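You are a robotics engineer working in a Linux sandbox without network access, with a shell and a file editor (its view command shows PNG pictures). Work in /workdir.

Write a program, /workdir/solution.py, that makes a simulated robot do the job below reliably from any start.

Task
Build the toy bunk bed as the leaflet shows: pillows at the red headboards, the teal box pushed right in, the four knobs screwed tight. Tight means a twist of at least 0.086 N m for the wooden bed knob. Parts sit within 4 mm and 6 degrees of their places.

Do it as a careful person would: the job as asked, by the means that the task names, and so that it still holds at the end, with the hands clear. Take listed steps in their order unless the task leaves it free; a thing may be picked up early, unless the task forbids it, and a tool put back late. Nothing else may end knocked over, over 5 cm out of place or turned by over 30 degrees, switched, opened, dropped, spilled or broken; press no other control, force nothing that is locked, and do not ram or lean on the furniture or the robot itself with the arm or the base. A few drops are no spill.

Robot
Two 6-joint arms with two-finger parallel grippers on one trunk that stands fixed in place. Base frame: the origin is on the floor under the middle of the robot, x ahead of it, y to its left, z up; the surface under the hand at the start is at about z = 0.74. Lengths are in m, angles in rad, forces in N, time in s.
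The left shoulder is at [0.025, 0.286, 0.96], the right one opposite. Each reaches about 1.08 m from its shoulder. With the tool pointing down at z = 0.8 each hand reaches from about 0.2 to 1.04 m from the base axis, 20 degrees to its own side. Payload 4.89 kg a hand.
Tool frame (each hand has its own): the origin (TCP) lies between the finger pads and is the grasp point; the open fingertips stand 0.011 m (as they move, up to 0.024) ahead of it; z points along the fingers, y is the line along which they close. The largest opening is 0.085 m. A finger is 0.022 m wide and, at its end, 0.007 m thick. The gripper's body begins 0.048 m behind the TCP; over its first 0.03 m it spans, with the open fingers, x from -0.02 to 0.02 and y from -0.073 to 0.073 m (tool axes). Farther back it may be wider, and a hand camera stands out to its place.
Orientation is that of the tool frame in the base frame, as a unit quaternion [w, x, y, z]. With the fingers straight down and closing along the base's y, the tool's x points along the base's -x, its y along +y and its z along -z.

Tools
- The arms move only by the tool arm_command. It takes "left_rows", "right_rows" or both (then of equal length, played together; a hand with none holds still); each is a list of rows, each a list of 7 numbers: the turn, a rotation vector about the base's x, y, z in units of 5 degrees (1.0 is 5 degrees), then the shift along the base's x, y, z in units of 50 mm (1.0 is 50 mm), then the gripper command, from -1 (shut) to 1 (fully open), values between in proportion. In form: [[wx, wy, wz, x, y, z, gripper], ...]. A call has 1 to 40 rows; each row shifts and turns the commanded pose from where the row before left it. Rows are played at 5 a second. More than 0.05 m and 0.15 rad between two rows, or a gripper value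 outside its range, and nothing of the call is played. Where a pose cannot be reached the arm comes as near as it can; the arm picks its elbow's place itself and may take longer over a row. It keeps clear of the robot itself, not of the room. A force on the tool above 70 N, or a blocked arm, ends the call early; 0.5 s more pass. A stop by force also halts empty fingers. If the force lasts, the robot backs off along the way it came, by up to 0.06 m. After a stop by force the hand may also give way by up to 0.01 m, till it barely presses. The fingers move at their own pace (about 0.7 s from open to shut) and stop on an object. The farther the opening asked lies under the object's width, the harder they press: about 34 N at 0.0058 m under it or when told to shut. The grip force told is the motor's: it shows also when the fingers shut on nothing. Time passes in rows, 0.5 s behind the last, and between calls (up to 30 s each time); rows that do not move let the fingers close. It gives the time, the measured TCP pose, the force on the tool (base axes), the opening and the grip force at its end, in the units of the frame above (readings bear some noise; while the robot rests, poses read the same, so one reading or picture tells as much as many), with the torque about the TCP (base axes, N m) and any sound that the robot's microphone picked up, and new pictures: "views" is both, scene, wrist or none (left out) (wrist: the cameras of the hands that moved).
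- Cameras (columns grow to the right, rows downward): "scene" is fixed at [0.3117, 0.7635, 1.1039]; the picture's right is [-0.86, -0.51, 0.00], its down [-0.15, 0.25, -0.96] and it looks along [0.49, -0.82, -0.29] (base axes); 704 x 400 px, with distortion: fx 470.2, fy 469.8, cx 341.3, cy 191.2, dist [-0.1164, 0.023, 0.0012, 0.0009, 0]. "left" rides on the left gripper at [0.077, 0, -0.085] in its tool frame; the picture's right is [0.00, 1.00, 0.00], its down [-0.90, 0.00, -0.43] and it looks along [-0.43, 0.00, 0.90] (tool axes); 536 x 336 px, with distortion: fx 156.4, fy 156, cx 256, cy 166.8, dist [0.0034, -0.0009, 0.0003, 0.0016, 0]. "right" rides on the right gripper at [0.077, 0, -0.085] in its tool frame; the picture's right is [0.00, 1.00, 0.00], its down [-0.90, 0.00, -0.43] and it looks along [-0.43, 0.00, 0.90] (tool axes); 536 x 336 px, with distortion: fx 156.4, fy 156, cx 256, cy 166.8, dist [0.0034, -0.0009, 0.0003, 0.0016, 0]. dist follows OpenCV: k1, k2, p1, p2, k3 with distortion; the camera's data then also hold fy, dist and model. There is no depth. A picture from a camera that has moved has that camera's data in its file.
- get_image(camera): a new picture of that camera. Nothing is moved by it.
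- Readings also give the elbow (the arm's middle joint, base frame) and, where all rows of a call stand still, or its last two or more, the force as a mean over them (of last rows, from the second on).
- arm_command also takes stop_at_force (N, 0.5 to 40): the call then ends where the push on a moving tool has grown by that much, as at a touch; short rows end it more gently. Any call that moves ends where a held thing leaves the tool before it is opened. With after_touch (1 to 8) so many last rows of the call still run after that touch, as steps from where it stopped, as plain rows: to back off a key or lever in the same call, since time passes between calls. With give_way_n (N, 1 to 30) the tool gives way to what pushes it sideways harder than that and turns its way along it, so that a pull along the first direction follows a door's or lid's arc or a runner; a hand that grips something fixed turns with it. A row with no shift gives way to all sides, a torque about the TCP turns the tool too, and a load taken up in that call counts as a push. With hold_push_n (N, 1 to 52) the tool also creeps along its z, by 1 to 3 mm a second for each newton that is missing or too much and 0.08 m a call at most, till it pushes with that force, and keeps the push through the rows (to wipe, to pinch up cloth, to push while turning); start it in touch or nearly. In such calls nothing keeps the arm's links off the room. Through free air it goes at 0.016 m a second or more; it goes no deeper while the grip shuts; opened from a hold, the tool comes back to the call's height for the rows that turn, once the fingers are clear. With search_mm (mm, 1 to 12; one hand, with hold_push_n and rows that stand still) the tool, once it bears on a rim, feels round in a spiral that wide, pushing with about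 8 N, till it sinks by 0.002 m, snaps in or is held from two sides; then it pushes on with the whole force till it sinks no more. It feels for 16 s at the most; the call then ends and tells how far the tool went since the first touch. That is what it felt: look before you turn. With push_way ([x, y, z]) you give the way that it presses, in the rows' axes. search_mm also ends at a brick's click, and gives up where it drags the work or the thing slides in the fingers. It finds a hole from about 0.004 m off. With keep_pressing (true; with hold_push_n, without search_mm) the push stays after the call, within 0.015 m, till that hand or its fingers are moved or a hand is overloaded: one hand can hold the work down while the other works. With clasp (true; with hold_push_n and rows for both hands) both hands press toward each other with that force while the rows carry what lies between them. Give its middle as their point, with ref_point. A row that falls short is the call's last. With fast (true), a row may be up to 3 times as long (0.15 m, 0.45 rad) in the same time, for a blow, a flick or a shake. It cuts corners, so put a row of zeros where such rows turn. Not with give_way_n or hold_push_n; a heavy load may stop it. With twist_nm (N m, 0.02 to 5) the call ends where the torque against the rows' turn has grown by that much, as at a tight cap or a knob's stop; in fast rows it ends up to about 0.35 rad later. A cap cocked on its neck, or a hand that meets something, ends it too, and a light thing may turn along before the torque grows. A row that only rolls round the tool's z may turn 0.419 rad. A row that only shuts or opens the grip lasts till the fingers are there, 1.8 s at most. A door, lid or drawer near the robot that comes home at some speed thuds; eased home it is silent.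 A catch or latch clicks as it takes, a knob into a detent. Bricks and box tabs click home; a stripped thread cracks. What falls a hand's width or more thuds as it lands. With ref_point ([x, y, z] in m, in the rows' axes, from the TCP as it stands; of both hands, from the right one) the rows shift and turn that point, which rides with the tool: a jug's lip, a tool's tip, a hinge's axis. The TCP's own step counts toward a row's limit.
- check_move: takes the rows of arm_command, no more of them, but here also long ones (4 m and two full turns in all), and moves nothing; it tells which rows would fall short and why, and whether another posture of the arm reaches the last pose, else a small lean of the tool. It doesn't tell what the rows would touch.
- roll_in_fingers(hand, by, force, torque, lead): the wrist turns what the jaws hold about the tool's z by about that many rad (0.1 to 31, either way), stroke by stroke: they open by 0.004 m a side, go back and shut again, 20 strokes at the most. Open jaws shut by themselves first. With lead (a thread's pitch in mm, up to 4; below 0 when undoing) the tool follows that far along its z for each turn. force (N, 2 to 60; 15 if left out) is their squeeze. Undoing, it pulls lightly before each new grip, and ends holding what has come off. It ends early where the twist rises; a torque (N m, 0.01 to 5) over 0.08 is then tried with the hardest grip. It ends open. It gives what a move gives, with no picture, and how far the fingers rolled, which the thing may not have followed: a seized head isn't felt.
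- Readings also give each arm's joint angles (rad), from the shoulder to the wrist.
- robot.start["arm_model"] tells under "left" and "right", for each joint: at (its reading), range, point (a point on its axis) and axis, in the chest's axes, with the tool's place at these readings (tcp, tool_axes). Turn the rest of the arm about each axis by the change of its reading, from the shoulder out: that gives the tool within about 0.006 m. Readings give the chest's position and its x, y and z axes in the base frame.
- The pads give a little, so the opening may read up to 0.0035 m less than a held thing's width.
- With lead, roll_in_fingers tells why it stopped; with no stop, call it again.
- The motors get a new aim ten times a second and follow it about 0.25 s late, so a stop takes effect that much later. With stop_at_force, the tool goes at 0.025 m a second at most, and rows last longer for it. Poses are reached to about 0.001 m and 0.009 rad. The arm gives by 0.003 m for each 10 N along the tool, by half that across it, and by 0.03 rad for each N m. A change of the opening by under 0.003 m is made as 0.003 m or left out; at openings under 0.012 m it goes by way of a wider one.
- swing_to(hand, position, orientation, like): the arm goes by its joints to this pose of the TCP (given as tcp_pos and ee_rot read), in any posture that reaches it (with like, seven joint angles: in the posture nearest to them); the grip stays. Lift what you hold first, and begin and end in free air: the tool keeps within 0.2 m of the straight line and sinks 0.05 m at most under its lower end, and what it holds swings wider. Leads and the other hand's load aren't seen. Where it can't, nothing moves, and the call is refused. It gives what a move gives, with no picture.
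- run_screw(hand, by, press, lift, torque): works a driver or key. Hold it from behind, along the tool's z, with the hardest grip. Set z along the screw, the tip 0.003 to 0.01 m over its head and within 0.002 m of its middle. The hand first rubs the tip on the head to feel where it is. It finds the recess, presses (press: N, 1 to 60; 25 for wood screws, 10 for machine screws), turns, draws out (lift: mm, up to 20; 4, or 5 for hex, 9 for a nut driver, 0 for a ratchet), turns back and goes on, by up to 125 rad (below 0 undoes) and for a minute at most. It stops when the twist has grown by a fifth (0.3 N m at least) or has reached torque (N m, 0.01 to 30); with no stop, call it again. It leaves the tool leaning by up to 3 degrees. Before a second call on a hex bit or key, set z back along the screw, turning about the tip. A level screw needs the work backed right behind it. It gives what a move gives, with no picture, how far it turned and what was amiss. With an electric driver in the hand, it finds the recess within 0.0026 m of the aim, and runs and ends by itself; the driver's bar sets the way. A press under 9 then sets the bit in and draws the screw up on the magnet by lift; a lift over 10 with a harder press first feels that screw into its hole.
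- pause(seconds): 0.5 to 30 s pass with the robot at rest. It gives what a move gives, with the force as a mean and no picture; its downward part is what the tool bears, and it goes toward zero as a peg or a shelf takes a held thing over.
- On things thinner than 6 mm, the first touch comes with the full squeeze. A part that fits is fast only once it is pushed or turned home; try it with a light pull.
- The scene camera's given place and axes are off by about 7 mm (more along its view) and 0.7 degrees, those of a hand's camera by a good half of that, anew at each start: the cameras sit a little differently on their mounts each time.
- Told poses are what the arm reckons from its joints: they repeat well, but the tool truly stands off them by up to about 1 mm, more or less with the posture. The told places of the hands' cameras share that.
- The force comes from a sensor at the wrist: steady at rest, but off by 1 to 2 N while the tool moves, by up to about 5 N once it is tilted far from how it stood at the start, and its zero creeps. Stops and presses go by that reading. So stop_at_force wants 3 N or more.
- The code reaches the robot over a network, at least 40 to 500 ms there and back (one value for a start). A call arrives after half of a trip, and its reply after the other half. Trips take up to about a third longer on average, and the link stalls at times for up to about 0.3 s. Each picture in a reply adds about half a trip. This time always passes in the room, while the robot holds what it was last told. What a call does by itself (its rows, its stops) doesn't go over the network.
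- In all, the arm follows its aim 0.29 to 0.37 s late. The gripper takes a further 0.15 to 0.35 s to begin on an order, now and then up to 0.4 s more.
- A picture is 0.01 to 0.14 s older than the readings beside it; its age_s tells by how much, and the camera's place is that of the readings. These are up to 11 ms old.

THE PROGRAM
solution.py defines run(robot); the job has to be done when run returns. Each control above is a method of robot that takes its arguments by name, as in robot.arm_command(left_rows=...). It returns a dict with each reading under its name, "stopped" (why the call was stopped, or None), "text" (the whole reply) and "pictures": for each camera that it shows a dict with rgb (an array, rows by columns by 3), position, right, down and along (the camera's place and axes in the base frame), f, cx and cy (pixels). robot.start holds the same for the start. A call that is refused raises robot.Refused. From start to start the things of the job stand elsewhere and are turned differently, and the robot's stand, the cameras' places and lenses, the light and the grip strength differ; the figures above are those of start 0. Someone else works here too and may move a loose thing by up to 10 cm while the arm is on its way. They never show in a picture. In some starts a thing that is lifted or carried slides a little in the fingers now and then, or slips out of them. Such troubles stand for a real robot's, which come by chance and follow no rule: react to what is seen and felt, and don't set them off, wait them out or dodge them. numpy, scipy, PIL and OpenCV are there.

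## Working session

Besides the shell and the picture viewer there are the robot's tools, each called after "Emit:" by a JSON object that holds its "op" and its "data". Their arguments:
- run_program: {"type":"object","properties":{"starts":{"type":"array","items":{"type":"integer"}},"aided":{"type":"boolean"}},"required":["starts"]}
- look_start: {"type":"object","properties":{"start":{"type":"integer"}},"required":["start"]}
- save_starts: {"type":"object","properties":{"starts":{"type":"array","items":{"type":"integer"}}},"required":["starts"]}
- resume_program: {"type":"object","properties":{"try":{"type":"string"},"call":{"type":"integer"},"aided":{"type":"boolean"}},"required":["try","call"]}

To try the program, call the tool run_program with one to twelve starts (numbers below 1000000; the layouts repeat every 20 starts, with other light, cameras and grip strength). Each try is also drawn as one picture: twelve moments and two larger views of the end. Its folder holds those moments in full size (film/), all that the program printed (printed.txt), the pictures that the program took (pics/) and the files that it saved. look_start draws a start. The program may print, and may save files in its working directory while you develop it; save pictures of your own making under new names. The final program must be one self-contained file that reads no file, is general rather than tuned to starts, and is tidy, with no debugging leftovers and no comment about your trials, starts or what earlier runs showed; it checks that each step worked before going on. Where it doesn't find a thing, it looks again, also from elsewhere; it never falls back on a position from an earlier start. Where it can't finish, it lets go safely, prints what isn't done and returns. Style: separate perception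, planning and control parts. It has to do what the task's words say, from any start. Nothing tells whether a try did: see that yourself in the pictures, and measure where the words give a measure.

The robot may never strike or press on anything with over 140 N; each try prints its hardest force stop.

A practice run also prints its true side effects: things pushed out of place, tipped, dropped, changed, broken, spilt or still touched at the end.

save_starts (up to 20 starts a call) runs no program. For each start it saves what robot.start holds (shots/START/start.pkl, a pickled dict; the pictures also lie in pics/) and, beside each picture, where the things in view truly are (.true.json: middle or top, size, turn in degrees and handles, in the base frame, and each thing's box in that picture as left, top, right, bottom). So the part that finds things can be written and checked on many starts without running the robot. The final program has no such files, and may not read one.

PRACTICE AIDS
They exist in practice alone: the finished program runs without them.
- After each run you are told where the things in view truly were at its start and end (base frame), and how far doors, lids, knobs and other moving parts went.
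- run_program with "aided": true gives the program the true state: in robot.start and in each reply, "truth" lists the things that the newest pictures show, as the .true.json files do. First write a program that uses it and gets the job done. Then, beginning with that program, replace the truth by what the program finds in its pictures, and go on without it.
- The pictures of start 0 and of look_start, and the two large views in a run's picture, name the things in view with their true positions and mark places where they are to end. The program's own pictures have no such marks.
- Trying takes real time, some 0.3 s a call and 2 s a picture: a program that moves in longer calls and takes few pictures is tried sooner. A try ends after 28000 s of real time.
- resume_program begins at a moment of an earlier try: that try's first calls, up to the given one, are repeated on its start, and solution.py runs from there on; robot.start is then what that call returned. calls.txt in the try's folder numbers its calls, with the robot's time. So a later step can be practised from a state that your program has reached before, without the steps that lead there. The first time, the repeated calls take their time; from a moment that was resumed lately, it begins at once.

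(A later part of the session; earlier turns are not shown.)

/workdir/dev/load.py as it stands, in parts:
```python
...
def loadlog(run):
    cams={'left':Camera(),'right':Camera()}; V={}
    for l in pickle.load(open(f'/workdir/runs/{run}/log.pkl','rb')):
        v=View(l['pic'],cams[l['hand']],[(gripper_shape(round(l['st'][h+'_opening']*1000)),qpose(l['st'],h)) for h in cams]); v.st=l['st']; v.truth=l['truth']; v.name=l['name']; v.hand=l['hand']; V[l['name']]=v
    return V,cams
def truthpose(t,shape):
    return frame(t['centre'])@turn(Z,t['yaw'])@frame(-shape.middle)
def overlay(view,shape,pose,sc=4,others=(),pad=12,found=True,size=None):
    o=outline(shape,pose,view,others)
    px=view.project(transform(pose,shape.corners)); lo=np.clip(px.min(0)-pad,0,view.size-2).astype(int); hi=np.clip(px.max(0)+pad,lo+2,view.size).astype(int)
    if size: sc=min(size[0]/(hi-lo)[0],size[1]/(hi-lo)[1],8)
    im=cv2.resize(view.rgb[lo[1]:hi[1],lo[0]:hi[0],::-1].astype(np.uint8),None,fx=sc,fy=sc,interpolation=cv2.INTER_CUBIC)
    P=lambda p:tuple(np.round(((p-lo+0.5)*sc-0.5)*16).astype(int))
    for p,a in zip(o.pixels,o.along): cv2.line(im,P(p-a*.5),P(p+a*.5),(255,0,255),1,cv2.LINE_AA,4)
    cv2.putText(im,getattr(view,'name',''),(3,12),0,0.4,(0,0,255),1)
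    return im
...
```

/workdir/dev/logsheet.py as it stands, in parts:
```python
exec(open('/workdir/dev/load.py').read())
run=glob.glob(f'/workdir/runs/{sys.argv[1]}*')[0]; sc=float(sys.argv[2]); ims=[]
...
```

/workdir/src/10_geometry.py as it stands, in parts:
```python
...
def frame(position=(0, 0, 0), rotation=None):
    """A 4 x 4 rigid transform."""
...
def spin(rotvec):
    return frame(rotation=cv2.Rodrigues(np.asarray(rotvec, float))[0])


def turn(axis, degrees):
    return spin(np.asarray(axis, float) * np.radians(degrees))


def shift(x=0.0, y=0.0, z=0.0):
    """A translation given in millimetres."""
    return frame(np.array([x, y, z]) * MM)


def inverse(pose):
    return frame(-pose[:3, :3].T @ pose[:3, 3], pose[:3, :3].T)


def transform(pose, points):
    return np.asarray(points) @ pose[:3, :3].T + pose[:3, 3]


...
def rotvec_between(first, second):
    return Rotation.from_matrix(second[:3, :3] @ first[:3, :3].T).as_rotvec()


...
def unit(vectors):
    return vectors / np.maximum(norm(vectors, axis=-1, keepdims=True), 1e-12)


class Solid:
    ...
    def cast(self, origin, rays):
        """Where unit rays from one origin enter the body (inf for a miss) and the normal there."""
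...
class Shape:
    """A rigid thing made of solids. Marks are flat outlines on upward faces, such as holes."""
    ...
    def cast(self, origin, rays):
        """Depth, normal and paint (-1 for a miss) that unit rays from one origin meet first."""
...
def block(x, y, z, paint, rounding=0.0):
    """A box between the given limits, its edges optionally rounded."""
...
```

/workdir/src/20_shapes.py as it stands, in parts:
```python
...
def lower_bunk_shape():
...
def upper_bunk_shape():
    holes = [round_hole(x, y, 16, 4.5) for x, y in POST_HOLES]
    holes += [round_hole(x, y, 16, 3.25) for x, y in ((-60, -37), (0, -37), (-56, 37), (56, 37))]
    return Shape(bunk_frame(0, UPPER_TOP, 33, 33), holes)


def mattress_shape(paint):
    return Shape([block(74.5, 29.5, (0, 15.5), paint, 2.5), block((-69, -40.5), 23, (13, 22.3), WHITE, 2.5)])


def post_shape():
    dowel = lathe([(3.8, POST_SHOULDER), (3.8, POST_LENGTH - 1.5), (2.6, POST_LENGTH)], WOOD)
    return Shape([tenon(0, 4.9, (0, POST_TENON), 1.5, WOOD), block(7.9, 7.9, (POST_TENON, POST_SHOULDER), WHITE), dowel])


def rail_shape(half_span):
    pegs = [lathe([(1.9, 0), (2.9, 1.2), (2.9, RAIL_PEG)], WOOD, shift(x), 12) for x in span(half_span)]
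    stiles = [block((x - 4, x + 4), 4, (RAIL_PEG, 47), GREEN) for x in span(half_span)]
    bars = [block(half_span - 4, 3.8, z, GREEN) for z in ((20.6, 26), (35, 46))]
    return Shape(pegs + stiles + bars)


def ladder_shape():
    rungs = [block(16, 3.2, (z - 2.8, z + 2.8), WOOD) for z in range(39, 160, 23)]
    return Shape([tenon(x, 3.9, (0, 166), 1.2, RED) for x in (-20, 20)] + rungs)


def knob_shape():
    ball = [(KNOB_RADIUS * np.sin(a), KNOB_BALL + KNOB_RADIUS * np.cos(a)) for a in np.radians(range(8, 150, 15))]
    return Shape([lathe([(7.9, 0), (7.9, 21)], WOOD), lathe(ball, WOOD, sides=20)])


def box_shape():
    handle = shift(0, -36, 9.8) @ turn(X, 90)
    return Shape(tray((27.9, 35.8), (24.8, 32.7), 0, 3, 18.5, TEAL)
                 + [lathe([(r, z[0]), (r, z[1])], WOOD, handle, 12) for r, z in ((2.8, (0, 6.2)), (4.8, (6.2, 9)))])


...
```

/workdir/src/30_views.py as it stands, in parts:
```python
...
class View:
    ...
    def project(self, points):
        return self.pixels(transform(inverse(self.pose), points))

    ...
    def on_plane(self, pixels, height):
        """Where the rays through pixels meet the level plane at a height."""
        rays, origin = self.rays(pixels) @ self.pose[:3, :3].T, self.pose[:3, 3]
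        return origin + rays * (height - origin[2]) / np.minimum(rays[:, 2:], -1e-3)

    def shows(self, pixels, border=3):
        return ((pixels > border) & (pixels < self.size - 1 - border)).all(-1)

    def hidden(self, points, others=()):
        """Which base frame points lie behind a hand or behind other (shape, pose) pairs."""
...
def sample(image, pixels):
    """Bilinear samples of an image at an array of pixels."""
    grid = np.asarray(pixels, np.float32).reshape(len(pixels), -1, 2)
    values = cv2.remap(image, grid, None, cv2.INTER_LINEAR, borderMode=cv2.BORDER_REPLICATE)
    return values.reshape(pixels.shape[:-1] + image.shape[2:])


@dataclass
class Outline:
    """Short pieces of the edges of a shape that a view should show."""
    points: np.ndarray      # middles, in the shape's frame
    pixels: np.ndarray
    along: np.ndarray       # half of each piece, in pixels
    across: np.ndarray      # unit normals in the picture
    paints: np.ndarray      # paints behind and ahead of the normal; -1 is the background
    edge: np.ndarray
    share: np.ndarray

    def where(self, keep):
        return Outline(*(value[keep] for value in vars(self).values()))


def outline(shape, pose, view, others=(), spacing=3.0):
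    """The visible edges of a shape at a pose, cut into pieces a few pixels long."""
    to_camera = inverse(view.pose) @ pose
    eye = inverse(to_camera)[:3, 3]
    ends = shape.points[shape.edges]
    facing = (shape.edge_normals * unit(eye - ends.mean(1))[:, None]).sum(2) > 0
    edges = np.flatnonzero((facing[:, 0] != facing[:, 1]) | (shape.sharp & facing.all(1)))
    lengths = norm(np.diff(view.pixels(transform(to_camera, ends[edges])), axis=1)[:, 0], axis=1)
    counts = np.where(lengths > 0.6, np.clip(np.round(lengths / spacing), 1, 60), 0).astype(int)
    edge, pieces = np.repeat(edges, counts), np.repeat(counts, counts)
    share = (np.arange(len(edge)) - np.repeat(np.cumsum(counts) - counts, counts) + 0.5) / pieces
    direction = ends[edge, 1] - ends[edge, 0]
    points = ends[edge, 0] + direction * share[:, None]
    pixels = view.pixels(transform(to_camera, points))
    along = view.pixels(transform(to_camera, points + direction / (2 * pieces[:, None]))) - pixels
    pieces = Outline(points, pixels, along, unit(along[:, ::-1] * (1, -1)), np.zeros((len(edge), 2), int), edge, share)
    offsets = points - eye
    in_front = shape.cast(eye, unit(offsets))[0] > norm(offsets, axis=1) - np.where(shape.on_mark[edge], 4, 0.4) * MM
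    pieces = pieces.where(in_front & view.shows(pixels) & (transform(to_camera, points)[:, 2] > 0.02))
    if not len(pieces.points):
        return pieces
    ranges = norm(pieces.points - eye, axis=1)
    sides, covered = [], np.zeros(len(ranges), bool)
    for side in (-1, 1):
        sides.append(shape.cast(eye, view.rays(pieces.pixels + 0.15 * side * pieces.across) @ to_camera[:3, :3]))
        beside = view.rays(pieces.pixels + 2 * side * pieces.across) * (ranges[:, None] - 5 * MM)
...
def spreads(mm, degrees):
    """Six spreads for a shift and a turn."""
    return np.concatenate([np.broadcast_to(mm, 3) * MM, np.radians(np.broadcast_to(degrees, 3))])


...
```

View /workdir/v/a.png

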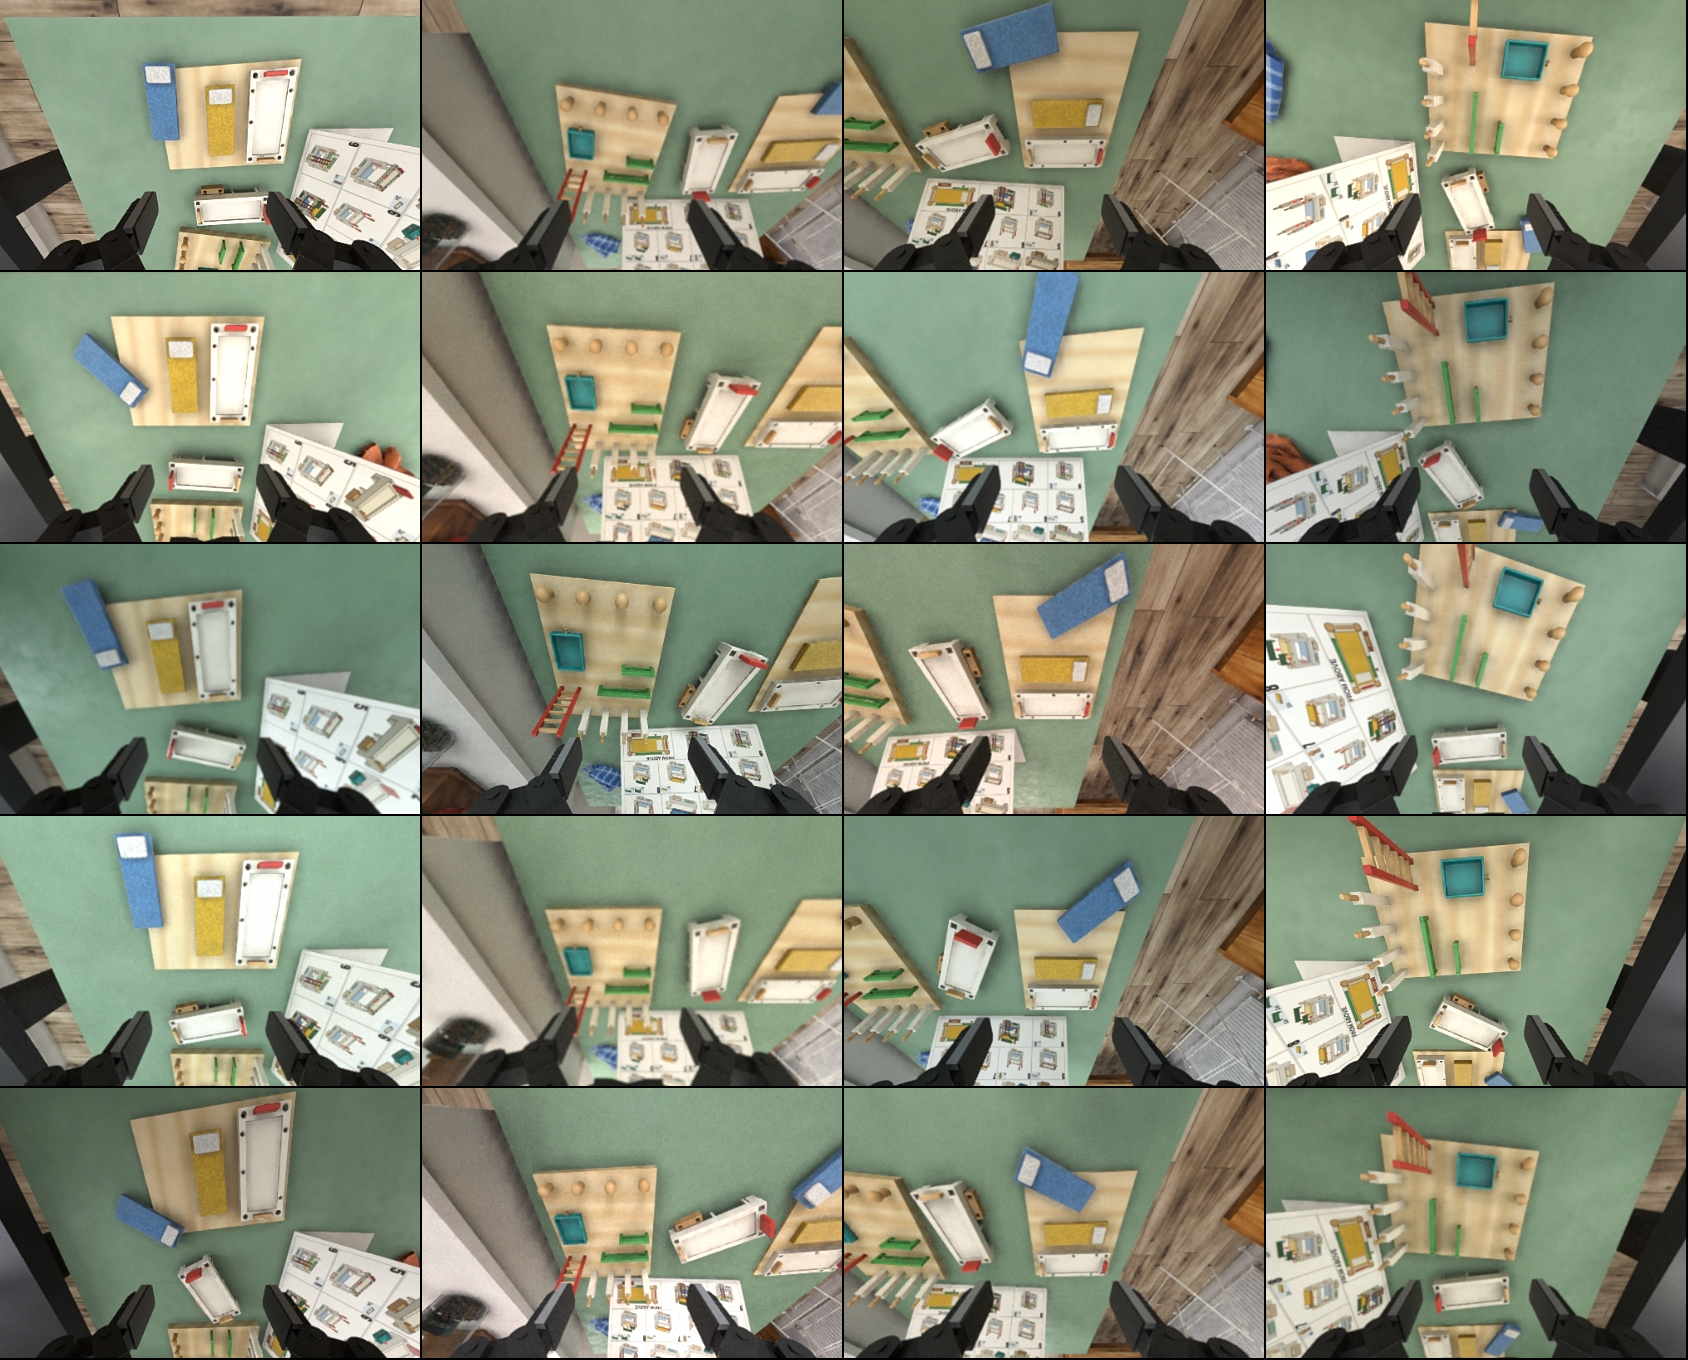

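```bash
cd /workdir && cp src/30_views.py dev/views_old.py && python3 - <<'E'
s=open('src/30_views.py').read()
a=s.index("@dataclass\nclass Outline")
s=s[:a]+'''@dataclass
class Outline:
    """Short pieces of the edges of a shape, in its own frame."""
    points: np.ndarray      # middles
    halves: np.ndarray      # half of each piece
    paints: np.ndarray      # the paints on either side; -1 is the background

    def where(self, keep):
        return Outline(self.points[keep], self.halves[keep], self.paints[keep])

    def drawn(self, pose, view):
        """The pieces in a picture: middles, halves and unit normals."""
        to_camera = inverse(view.pose) @ pose
        pixels = view.pixels(transform(to_camera, self.points))
        along = view.pixels(transform(to_camera, self.points + self.halves)) - pixels
        return pixels, along, unit(along[:, ::-1] * (1, -1))


def outline(shape, pose, view, others=(), spacing=3.0):
    """The edges that a view should show of a shape at a pose, in pieces a few pixels long."""
    to_camera = inverse(view.pose) @ pose
    eye = inverse(to_camera)[:3, 3]
    ends = shape.points[shape.edges]
    facing = (shape.edge_normals * (eye - ends.mean(1))[:, None]).sum(2) > 0
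    edges = np.flatnonzero((facing[:, 0] != facing[:, 1]) | (shape.sharp & facing.all(1)))
    lengths = norm(np.diff(view.pixels(transform(to_camera, ends[edges])), axis=1)[:, 0], axis=1)
    counts = np.where(lengths > 0.6, np.clip(np.round(lengths / spacing), 1, 40), 0).astype(int)
    edge, count = np.repeat(edges, counts), np.repeat(counts, counts)[:, None]
    share = ((np.arange(len(edge)) - np.repeat(np.cumsum(counts) - counts, counts))[:, None] + 0.5) / count
    direction = ends[edge, 1] - ends[edge, 0]
    pieces = Outline(ends[edge, 0] + direction * share, direction / (2 * count), np.zeros((len(edge), 2), int))
    in_picture = view.shows(transform(pose, pieces.points))
    pieces, edge = pieces.where(in_picture), edge[in_picture]
    ranges = norm(pieces.points - eye, axis=1)
    in_front = shape.cast(eye, unit(pieces.points - eye))[0] > ranges - np.where(shape.on_mark[edge], 4, 0.4) * MM
    pieces, ranges = pieces.where(in_front), ranges[in_front]
    if not len(ranges):
        return pieces
    pixels, _, across = pieces.drawn(pose, view)
    rays = view.rays(np.vstack([pixels + step * across for step in (-0.15, 0.15, -2.3, 2.3)]))
    _, normals, paints = shape.cast(eye, rays @ to_camera[:3, :3])
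    normals, paints = normals.reshape(4, -1, 3), paints.reshape(4, -1)
    beside = rays.reshape(4, -1, 3)[2:] * (ranges[:, None] - 5 * MM)
    covered = view.hidden(transform(view.pose, beside.reshape(-1, 3)), others).reshape(2, -1).any(0)
    broad_faces = (paints == paints[0]).all(0) & ((normals[:2] * normals[2:]).sum(2) > 0.6).all(0)
    crease = broad_faces & ((normals[0] * normals[1]).sum(1) < 0.6)
    pieces.paints = paints[:2].T
    return pieces.where(((paints[0] != paints[1]) | crease) & ~covered)


def match_edges(view, drawn, reach):
    """For each drawn piece, how far along its normal the picture's edge lies, and how distinct it is."""
    pixels, along, across = (value[:, None, None] for value in drawn)
    offsets = np.arange(-reach - 1, reach + 1.01, 0.5)
    grid = pixels + offsets[:, None, None] * across + np.array([-0.67, 0, 0.67])[:, None] * along
    colours = sample(view.rgb, grid).mean(2)
    steps = colours[:, 3:-1] - colours[:, 1:-3] + 0.5 * (colours[:, 4:] - colours[:, :-4])
    offsets, strength = offsets[2:-2], norm(steps, axis=2) / 2
    inner = strength[:, 1:-1]
    peaks = (inner >= strength[:, :-2]) & (inner > strength[:, 2:])
    merit = peaks * np.sqrt(inner) * np.exp(-0.5 * (offsets[1:-1] / (0.7 * reach)) ** 2)
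    rows, best = np.arange(len(merit)), merit.argmax(1) + 1
    before, peak, after = (strength[rows, best + k] for k in (-1, 0, 1))
    found = offsets[best] + 0.25 * (after - before) / np.maximum(2 * peak - before - after, 1e-6)
    weight = (merit.max(1) > 0) * peak ** 2 / (peak ** 2 + 10.0 ** 2)
    return np.where(weight > 0, found, 0), weight


class Freedom:
    """A small shift and turn that is to be fitted; beforehand it is nothing, give or take these spreads."""

    def __init__(self, mm, degrees):
        self.spread = np.concatenate([np.broadcast_to(mm, 3) * MM, np.radians(np.broadcast_to(degrees, 3))])
        self.amounts = np.zeros(6)      # in spreads

    @property
    def motion(self):
        twist = self.amounts * self.spread
        return frame(twist[:3]) @ spin(twist[3:])

    def about(self, anchor):
        """The motion in the base frame, if it is meant in the anchor's frame."""
        return anchor @ self.motion @ inverse(anchor)


@dataclass
class Sighting:
    """A shape in a view, with the (freedom, anchor) pairs that may move it there."""
    shape: Shape
    expected: np.ndarray
    view: View
    others: list
    freedoms: list

    @property
    def pose(self):
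        pose = self.expected
        for freedom, anchor in self.freedoms:
            pose = freedom.about(anchor) @ pose
        return pose

    def equations(self, pieces, reach, columns):
        """How each freedom moves each piece across itself, how far it has to go, and its weight."""
        pose = self.pose
        points = transform(pose, pieces.points)
        pixels, along, across = drawn = pieces.drawn(pose, self.view)
        miss, weight = match_edges(self.view, drawn, reach)
        pull = ((self.view.project(points + 1e-5 * np.eye(3)[:, None]) - pixels) * across).sum(2).T / 1e-5
        slopes = np.zeros((len(points), len(columns), 6))
        for freedom, anchor in self.freedoms:
            axes, lever = anchor[:3, :3], np.cross(points - anchor[:3, 3], pull)
            slopes[:, columns[freedom]] = np.hstack([pull @ axes, lever @ axes]) * freedom.spread
        return slopes.reshape(len(points), -1), miss, weight * np.minimum(norm(along, axis=1) / 1.5, 1)


def fit(sightings, *rounds):
    """Sets the freedoms so that the shapes' edges lie on the pictures'. A round lists reaches in pixels."""
    freedoms = list(dict.fromkeys(freedom for seen in sightings for freedom, _ in seen.freedoms))
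    columns = {freedom: index for index, freedom in enumerate(freedoms)}
    for reaches in rounds or ((4, 3, 2), (1.5, 1.5)):
        outlines = [(seen, outline(seen.shape, seen.pose, seen.view, seen.others)) for seen in sightings]
        for reach in reaches:
            rows = [seen.equations(pieces, reach, columns) for seen, pieces in outlines if len(pieces.points) > 2]
            if not rows:
                return
            slopes, misses, weights = (np.concatenate(column) for column in zip(*rows))
            so_far = np.concatenate([freedom.amounts for freedom in freedoms])
            step = np.zeros(len(so_far))
            for tolerance in reach * np.array([1, 0.6, 0.4, 0.3, 0.25, 0.25]):
                weighted = slopes.T * (weights / (1 + ((misses - slopes @ step) / tolerance) ** 2))
                step = np.linalg.solve(weighted @ slopes + np.eye(len(step)), weighted @ misses - so_far)
            for freedom, change in zip(freedoms, step.reshape(-1, 6)):
                freedom.amounts += change
'''
s=s.replace('''    def shows(self, pixels, border=3):
        return ((pixels > border) & (pixels < self.size - 1 - border)).all(-1)
''','''    def shows(self, points, border=3):
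        points = transform(inverse(self.pose), points)
        pixels = self.pixels(points)
        return ((pixels > border) & (pixels < self.size - 1 - border)).all(-1) & (points[..., 2] > 0.02)
''')
open('src/30_views.py','w').write(s)
l=open('dev/load.py').read()
l=l.replace("for p,a in zip(o.pixels,o.along)","for p,a,_ in zip(*o.drawn(pose,view))")
open('dev/load.py','w').write(l)
E
cat > dev/ref.py <<'E'
exec(open('/workdir/dev/load.py').read())
SH={'lower':lower_bunk_shape(),'upper':upper_bunk_shape(),'blue':mattress_shape(BLUE),'yellow':mattress_shape(YELLOW),'post':post_shape(),'long':rail_shape(56),'short':rail_shape(30),'ladder':ladder_shape(),'box':box_shape(),'knob':knob_shape(),
    'rack':Shape([block(115,145,(0,RACK_TOP),BOARD)]),'board':Shape([block(109,147,(0,BOARD_TOP),BOARD)])}
def seeded(V):
    T=max((v.truth for v in V),key=len); th=[]
    for t in T:
        k=[k for k in SH if k in t['name'] and 'board' not in t['name']]
        if k: th.append([k[0],truthpose(t,SH[k[0]])])
    g=lambda k:[p for n,p in th if n==k]
    posts=np.array([p[:3,3] for p in g('post')]); d=posts[-1]-posts[0]
    R=frame((*posts.mean(0)[:2],0.74))@turn(Z,np.degrees(np.arctan2(d[1],d[0])))@shift(25,-122); th.append(['rack',R])
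    u,y=g('upper')[0][:3,3],g('yellow')[0][:3,3]; d=u-y
    th.append(['board',frame((*y[:2],0.74))@turn(Z,np.degrees(np.arctan2(d[1],d[0]))-90)@shift(0,13)])
    return th
def adjust(V,cams,th,rounds,which=None):
    F=[Freedom((3,3,0.5),(0.1,0.1,1.5) if n!='blue' else 2) for n,p in th]; C={c:Freedom(4,0.5) for c in cams.values()}; S=[]
    for (n,p),f in zip(th,F):
        if which and n not in which: continue
        oth=[(SH[m],q) for m,q in th if q is not p and m not in('rack','board')]
        for v in V: S.append(Sighting(SH[n],p,v,oth,[(f,p),(C[v.camera],v.pose)]))
    fit(S,*rounds)
    for t,f in zip(th,F): t[1]=f.about(t[1])@t[1]
    for c,f in C.items(): c.correction=c.correction@inverse(f.motion)
def cs(c): return f'{c.correction[:3,3]*1000} {np.degrees(rotvec_between(np.eye(4),c.correction))}'
if __name__=='__main__':
  out={}
  for n in range(20,30):
    V,cams=loadlog(f'019_start{n}'); V=list(V.values()); th=seeded(V); th0=[p for _,p in th]; t=time.time()
    adjust(V,cams,th,[(6,4,3,2)],('lower','upper','yellow','blue','box','rack'))
    adjust(V,cams,th,[(3,2,1.5,1.5)])
    print(n,round(time.time()-t,1),*[cs(c) for c in cams.values()])
    D=np.array([(p-q)[:3,3]*1000 for (_,p),q in zip(th,th0)]); print('   ',D[:-2].mean(0),D[:-2].std(0),D[-2:].ravel())
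    out[n]=(th,{k:c.correction for k,c in cams.items()})
  pickle.dump(out,open('/workdir/dev/ref.pkl','wb'))
E
python3 dev/ref.py
```

```text
20 1.9 [-4.438  2.444 -2.393] [-0.064  0.221  0.004] [-0.169 -1.363  7.007] [-0.051  0.201  0.003]
    [-0.088  0.825 -0.043] [0.382 0.304 0.462] [-0.176 -0.524 -0.606  2.324  0.322 -0.103]
21 1.8 [ 1.671 -0.507 -3.533] [-0.332  0.274 -0.035] [ 0.231 -0.797 -5.154] [-0.72  -0.362 -0.063]
    [ 0.293 -0.397  0.018] [0.247 0.338 0.495] [ 0.264 -1.121 -0.388  3.188 -1.141  0.147]
22 1.8 [ 1.956  1.212 -9.702] [ 0.237 -0.003  0.379] [ -0.013  -0.779 -12.293] [-0.079  0.149  0.02 ]
    [-0.181 -0.769 -0.098] [0.339 0.325 0.34 ] [ 0.02  -1.846 -0.165  2.72  -1.295 -0.388]
23 1.8 [-3.752  2.289  3.859] [-0.064 -0.43  -0.014] [-2.812  0.206 -1.374] [ 0.103  0.327 -0.882]
    [ 1.3   -0.21  -0.025] [0.417 0.293 0.273] [ 1.795 -1.645 -0.705  3.8   -0.553 -0.039]
24 1.8 [ 4.492  2.069 -1.801] [ 0.311  0.003 -0.223] [-5.614  1.312 -5.933] [ 0.154  0.377 -0.044]
    [-0.353 -0.367 -0.234] [0.437 0.506 0.579] [-0.601 -1.931 -0.863  1.879 -0.258  0.048]
25 1.9 [2.187 3.384 0.863] [ 0.114  0.599 -0.052] [ 2.516  1.379 -6.18 ] [-0.3    0.033 -0.321]
    [ 0.269  0.044 -0.001] [0.318 0.267 0.482] [ 0.167 -1.579 -0.377  2.614 -0.831 -0.034]
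26 1.8 [-0.18   0.111  4.624] [-0.419 -0.44   0.015] [  0.446   2.089 -14.314] [ 0.044  0.058 -0.581]
    [0.016 0.55  0.042] [0.414 0.328 0.269] [-0.105  0.011 -0.253  3.14   0.147 -0.011]
27 1.9 [-0.906 -1.361  9.298] [0.513 0.11  0.162] [ 4.11  -1.355  2.418] [0.211 0.246 0.242]
    [-0.856  0.501 -0.201] [0.667 0.364 0.362] [-0.748 -0.448 -0.848  3.015  0.25   0.021]
28 1.8 [ 0.739 -1.236 -2.441] [-0.02  -0.571  0.023] [-0.605  0.892  1.634] [-0.035 -0.106 -0.2  ]
    [ 1.003  0.69  -0.089] [0.355 0.456 0.389] [ 1.134 -0.245 -0.554  3.073  1.368 -0.063]
29 1.9 [-0.122  2.104  6.696] [-0.311 -0.042 -0.189] [-1.833  3.305 -4.358] [0.3   0.007 0.392]
    [ 0.58   0.065 -0.009] [0.549 0.477 0.3  ] [ 0.658 -0.503  0.104  2.59  -0.442 -0.378]
```

```bash
cd /workdir && cat > dev/col.py <<'E'
__name__='x'; exec(open('/workdir/dev/ref.py').read())
REF=pickle.load(open('/workdir/dev/ref.pkl','rb'))
def labels(v,th):
    u,w=np.meshgrid(np.arange(536),np.arange(336)); px=np.c_[u.ravel(),w.ravel()]; rays=v.rays(px)@v.pose[:3,:3].T; o=v.pose[:3,3]
    g=v.on_plane(px,0.74); depth=norm(g-o,axis=1); b=th[0][1][:3,3]
    lab=np.where((g[:,0]>0.25)&(g[:,0]<b[0]+0.08)&(abs(g[:,1]-b[1])<0.3),TABLE,-1); up=np.ones(len(px))
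    for sh,p in [(SH[n],p) for n,p in th]+v.blockers:
        d,nr,pa=sh.cast(transform(inverse(p),o),rays@p[:3,:3]); m=d<depth; depth[m]=d[m]; lab[m]=pa[m]; up[m]=(nr@p[:3,:3].T)[m,2]
    lab=lab.reshape(336,536).astype(np.int16); k=np.ones((3,3),np.uint8)
    return np.where(cv2.erode(lab,k)==cv2.dilate(lab,k),lab,-1),up.reshape(336,536)
rng=np.random.default_rng(0); D=[]
for n in range(20,30):
    V,cams=loadlog(f'019_start{n}'); V=list(V.values()); th,cc=REF[n]
    for k in cams: cams[k].correction=cc[k]
    line={'left':'','right':''}
    for i,v in enumerate(V):
        if i<2 or i>11: continue
        lab,up=labels(v,th); ref=np.median(v.rgb[lab==TABLE],0); line[v.hand]+=' %d,%d,%d'%tuple(ref)
        for p in range(10):
            c=np.c_[v.rgb[lab==p],up[lab==p]]
            if len(c): c=c[rng.choice(len(c),min(len(c),150),replace=False)]; D.append(np.c_[c,np.tile([*ref,p,n,i],(len(c),1))])
    print(n,line['left'],'|',line['right'])
np.save('/workdir/dev/col.npy',np.vstack(D))
E
time python3 dev/col.py; cat > /tmp/p.py <<'E'
import numpy as np,cv2
D=np.load('/workdir/dev/col.npy'); np.random.default_rng(0).shuffle(D)
l=np.log((D[:,:3]/D[:,4:7]*[112,145,115])+12); f=np.c_[l[:,0]-l[:,1],l[:,2]-l[:,1],l.mean(1)]
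col=[(0,90,0),(255,255,255),(0,100,255),(180,180,0),(0,0,255),(255,255,0),(0,255,0),(255,0,0),(0,255,255),(120,120,120)]
im=np.zeros((700,1500,3),np.uint8)
for a,p in zip(f,D[:,7].astype(int)):
    cv2.circle(im,(int(380+a[0]*260),int(250-a[1]*330)),0,col[p]); cv2.circle(im,(int(1200+a[1]*330),int(700-(a[2]-3)*240)),0,col[p])
cv2.imwrite('/workdir/v/a.png',im)
E
python3 /tmp/p.py
```

```text
20  149,171,145 159,187,158 145,166,140 143,167,141 154,177,150 |  119,135,111 120,140,115 128,145,118 125,144,118 120,136,112
21  128,147,117 107,124,97 121,138,110 120,139,110 123,141,112 |  152,174,141 135,156,124 152,173,141 144,165,133 144,164,133
22  143,167,139 132,156,128 152,177,148 145,169,141 133,155,129 |  147,166,134 136,154,123 146,165,133 146,164,132 152,171,138
23  136,164,141 140,169,145 135,162,140 134,162,140 133,158,137 |  102,125,108 101,126,108 109,133,115 109,135,116 103,125,108
24  122,157,135 117,151,128 116,146,127 117,150,129 126,159,138 |  111,141,119 109,137,114 137,170,147 120,151,127 138,171,147
25  126,141,115 130,145,118 129,144,117 121,134,110 126,140,115 |  132,160,136 134,161,137 137,164,142 149,179,153 141,168,145
26  162,201,172 160,198,169 145,176,150 149,185,158 166,201,172 |  128,150,122 133,157,127 132,153,124 131,155,126 133,154,125
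27  113,141,120 113,142,120 111,139,118 109,136,116 111,139,118 |  124,148,121 118,141,115 135,161,132 122,146,119 116,138,113
28  97,118,98 109,131,109 101,121,101 101,122,102 108,130,109 |  138,163,136 134,158,132 124,146,123 122,144,121 126,148,125
29  133,158,130 124,148,121 119,142,116 134,159,131 122,144,119 |  121,146,117 120,145,116 129,154,125 117,141,114 106,127,102
real	0m29.547s
user	0m56.029s
sys	0m2.557s
```

View /workdir/v/a.png

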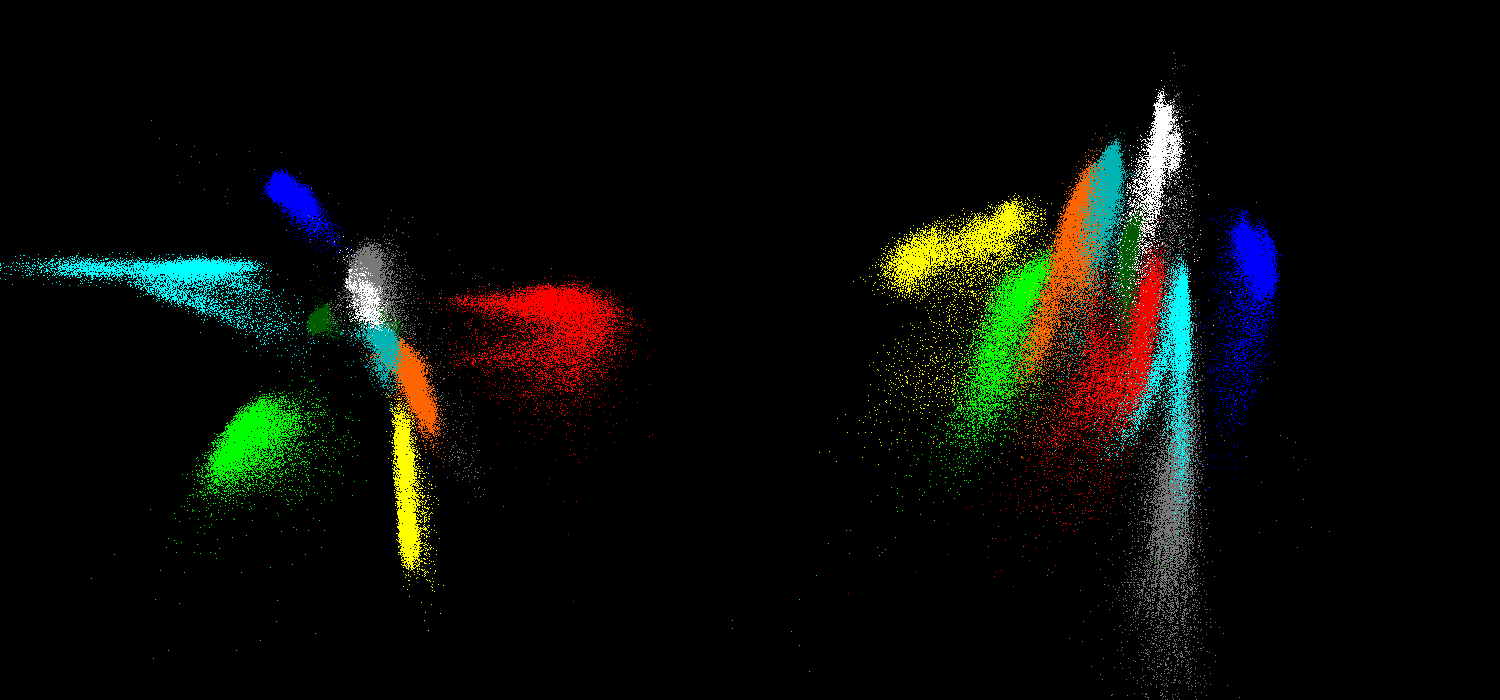

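```bash
cd /workdir && cat > /tmp/p.py <<'E'
import numpy as np
np.set_printoptions(precision=2,suppress=True,linewidth=170)
D=np.load('/workdir/dev/col.npy')
l=np.log(D[:,:3]/D[:,4:7]+0.1); y=l.mean(1); f=np.c_[l[:,0]-l[:,1],l[:,2]-l[:,1]-0.15*y,y]; P=D[:,7].astype(int)
M=[];S=[]
for p in range(10):
    a=f[P==p]; q=np.percentile(a,[3,50,97],axis=0); M.append((q[0]+q[2]+2*q[1])/4); S.append((q[2]-q[0])/3.5); print(p,M[-1].round(3).tolist(),S[-1].round(3).tolist(),np.corrcoef(a.T)[[0,0,1],[1,2,2]])
M=np.array(M);S=np.maximum(np.array(S),[0.025,0.03,0.25])
L=(1+(((f[:,None]-M)/S)**2).sum(2)/8)**-5.5/S.prod(1); L=np.c_[L,np.full(len(L),0.15)]; L/=L.sum(1,keepdims=True)
for p in range(10): print(p,L[P==p].mean(0))
E
python3 /tmp/p.py
```

```text
0 [0.052, -0.007, 0.023] [0.074, 0.018, 0.123] [ 0.3  -0.38 -0.81]
1 [0.188, 0.024, 0.414] [0.028, 0.03, 0.184] [-0.43 -0.22  0.09]
2 [0.357, -0.191, 0.014] [0.039, 0.046, 0.227] [-0.65 -0.45  0.37]
3 [0.265, -0.118, 0.249] [0.031, 0.028, 0.159] [-0.52  0.02 -0.04]
4 [0.882, 0.016, -0.366] [0.137, 0.065, 0.208] [ 0.04 -0.33  0.5 ]
5 [-0.568, 0.179, -0.39] [0.216, 0.055, 0.228] [-0.69  0.6  -0.35]
6 [-0.261, -0.332, -0.27] [0.093, 0.053, 0.19] [0.51 0.1  0.53]
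7 [-0.107, 0.373, -0.068] [0.048, 0.038, 0.17] [-0.75  0.08 -0.28]
8 [0.341, -0.524, -0.015] [0.023, 0.108, 0.182] [-0.42 -0.52  0.3 ]
9 [0.159, 0.187, -0.76] [0.07, 0.093, 0.58] [-0.56  0.24 -0.59]
0 [0.96 0.01 0.   0.01 0.   0.   0.   0.   0.   0.02 0.  ]
1 [0.04 0.93 0.   0.01 0.   0.   0.   0.   0.   0.01 0.  ]
2 [0.   0.   0.86 0.12 0.   0.   0.   0.   0.02 0.   0.  ]
3 [0.01 0.01 0.07 0.91 0.   0.   0.   0.   0.   0.   0.  ]
4 [0.   0.   0.   0.   0.99 0.   0.   0.   0.   0.   0.  ]
5 [0.01 0.   0.   0.   0.   0.98 0.   0.   0.   0.   0.01]
6 [0.   0.   0.   0.   0.   0.   0.99 0.   0.   0.   0.  ]
7 [0.   0.   0.   0.   0.   0.   0.   0.98 0.   0.01 0.  ]
8 [0.   0.   0.02 0.   0.   0.   0.   0.   0.98 0.   0.  ]
9 [0.02 0.07 0.01 0.   0.01 0.01 0.   0.   0.   0.87 0.01]
```

```bash
cd /workdir && cat > /tmp/d.py <<'E'
__name__='x'; exec(open('/workdir/dev/ref.py').read())
REF=pickle.load(open('/workdir/dev/ref.pkl','rb'))
# mean signed miss (mm, outward) of the top edges of rack and board
for name in('rack','board'):
  A=[]
  for n in range(20,30):
    V,cams=loadlog(f'019_start{n}'); V=list(V.values()); th,cc=REF[n]
    for k in cams: cams[k].correction=cc[k]
    p=[q for m,q in th if m==name][0]; oth=[(SH[m],q) for m,q in th if m not in('rack','board')]; sh=SH[name]; R=[];M=[]
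    for v in V:
        o=outline(sh,p,v,oth); o=o.where((o.paints<0).any(1))
        if len(o.points)<3: continue
        dr=o.drawn(p,v); m,w=match_edges(v,dr,2.5); P=o.points
        B=[np.sign(P)*(abs(abs(P)-sh.high)<1e-5)*e for e in np.eye(3)]+[P*0+X,P*0+Y,np.cross(Z,P)*10]
        R.append(np.array([((v.project(transform(p,P+b*MM))-dr[0])*dr[2]).sum(1) for b in B]).T[w>0.5]); M.append(m[w>0.5])
    R=np.vstack(R);M=np.concatenate(M);x=np.zeros(6)
    for _ in range(8): w=1/(1+((M-R@x)/0.3)**2); x=np.linalg.solve((R.T*w)@R,(R.T*w)@M)
    A.append(x[:3])
  print(name,np.mean(A,0),np.std(A,0))
E
python3 /tmp/d.py
```

```text
rack [ 0.036 -0.121  0.167] [0.164 0.161 0.198]
board [ 0.362 -2.529 -0.175] [0.161 0.23  0.248]
```

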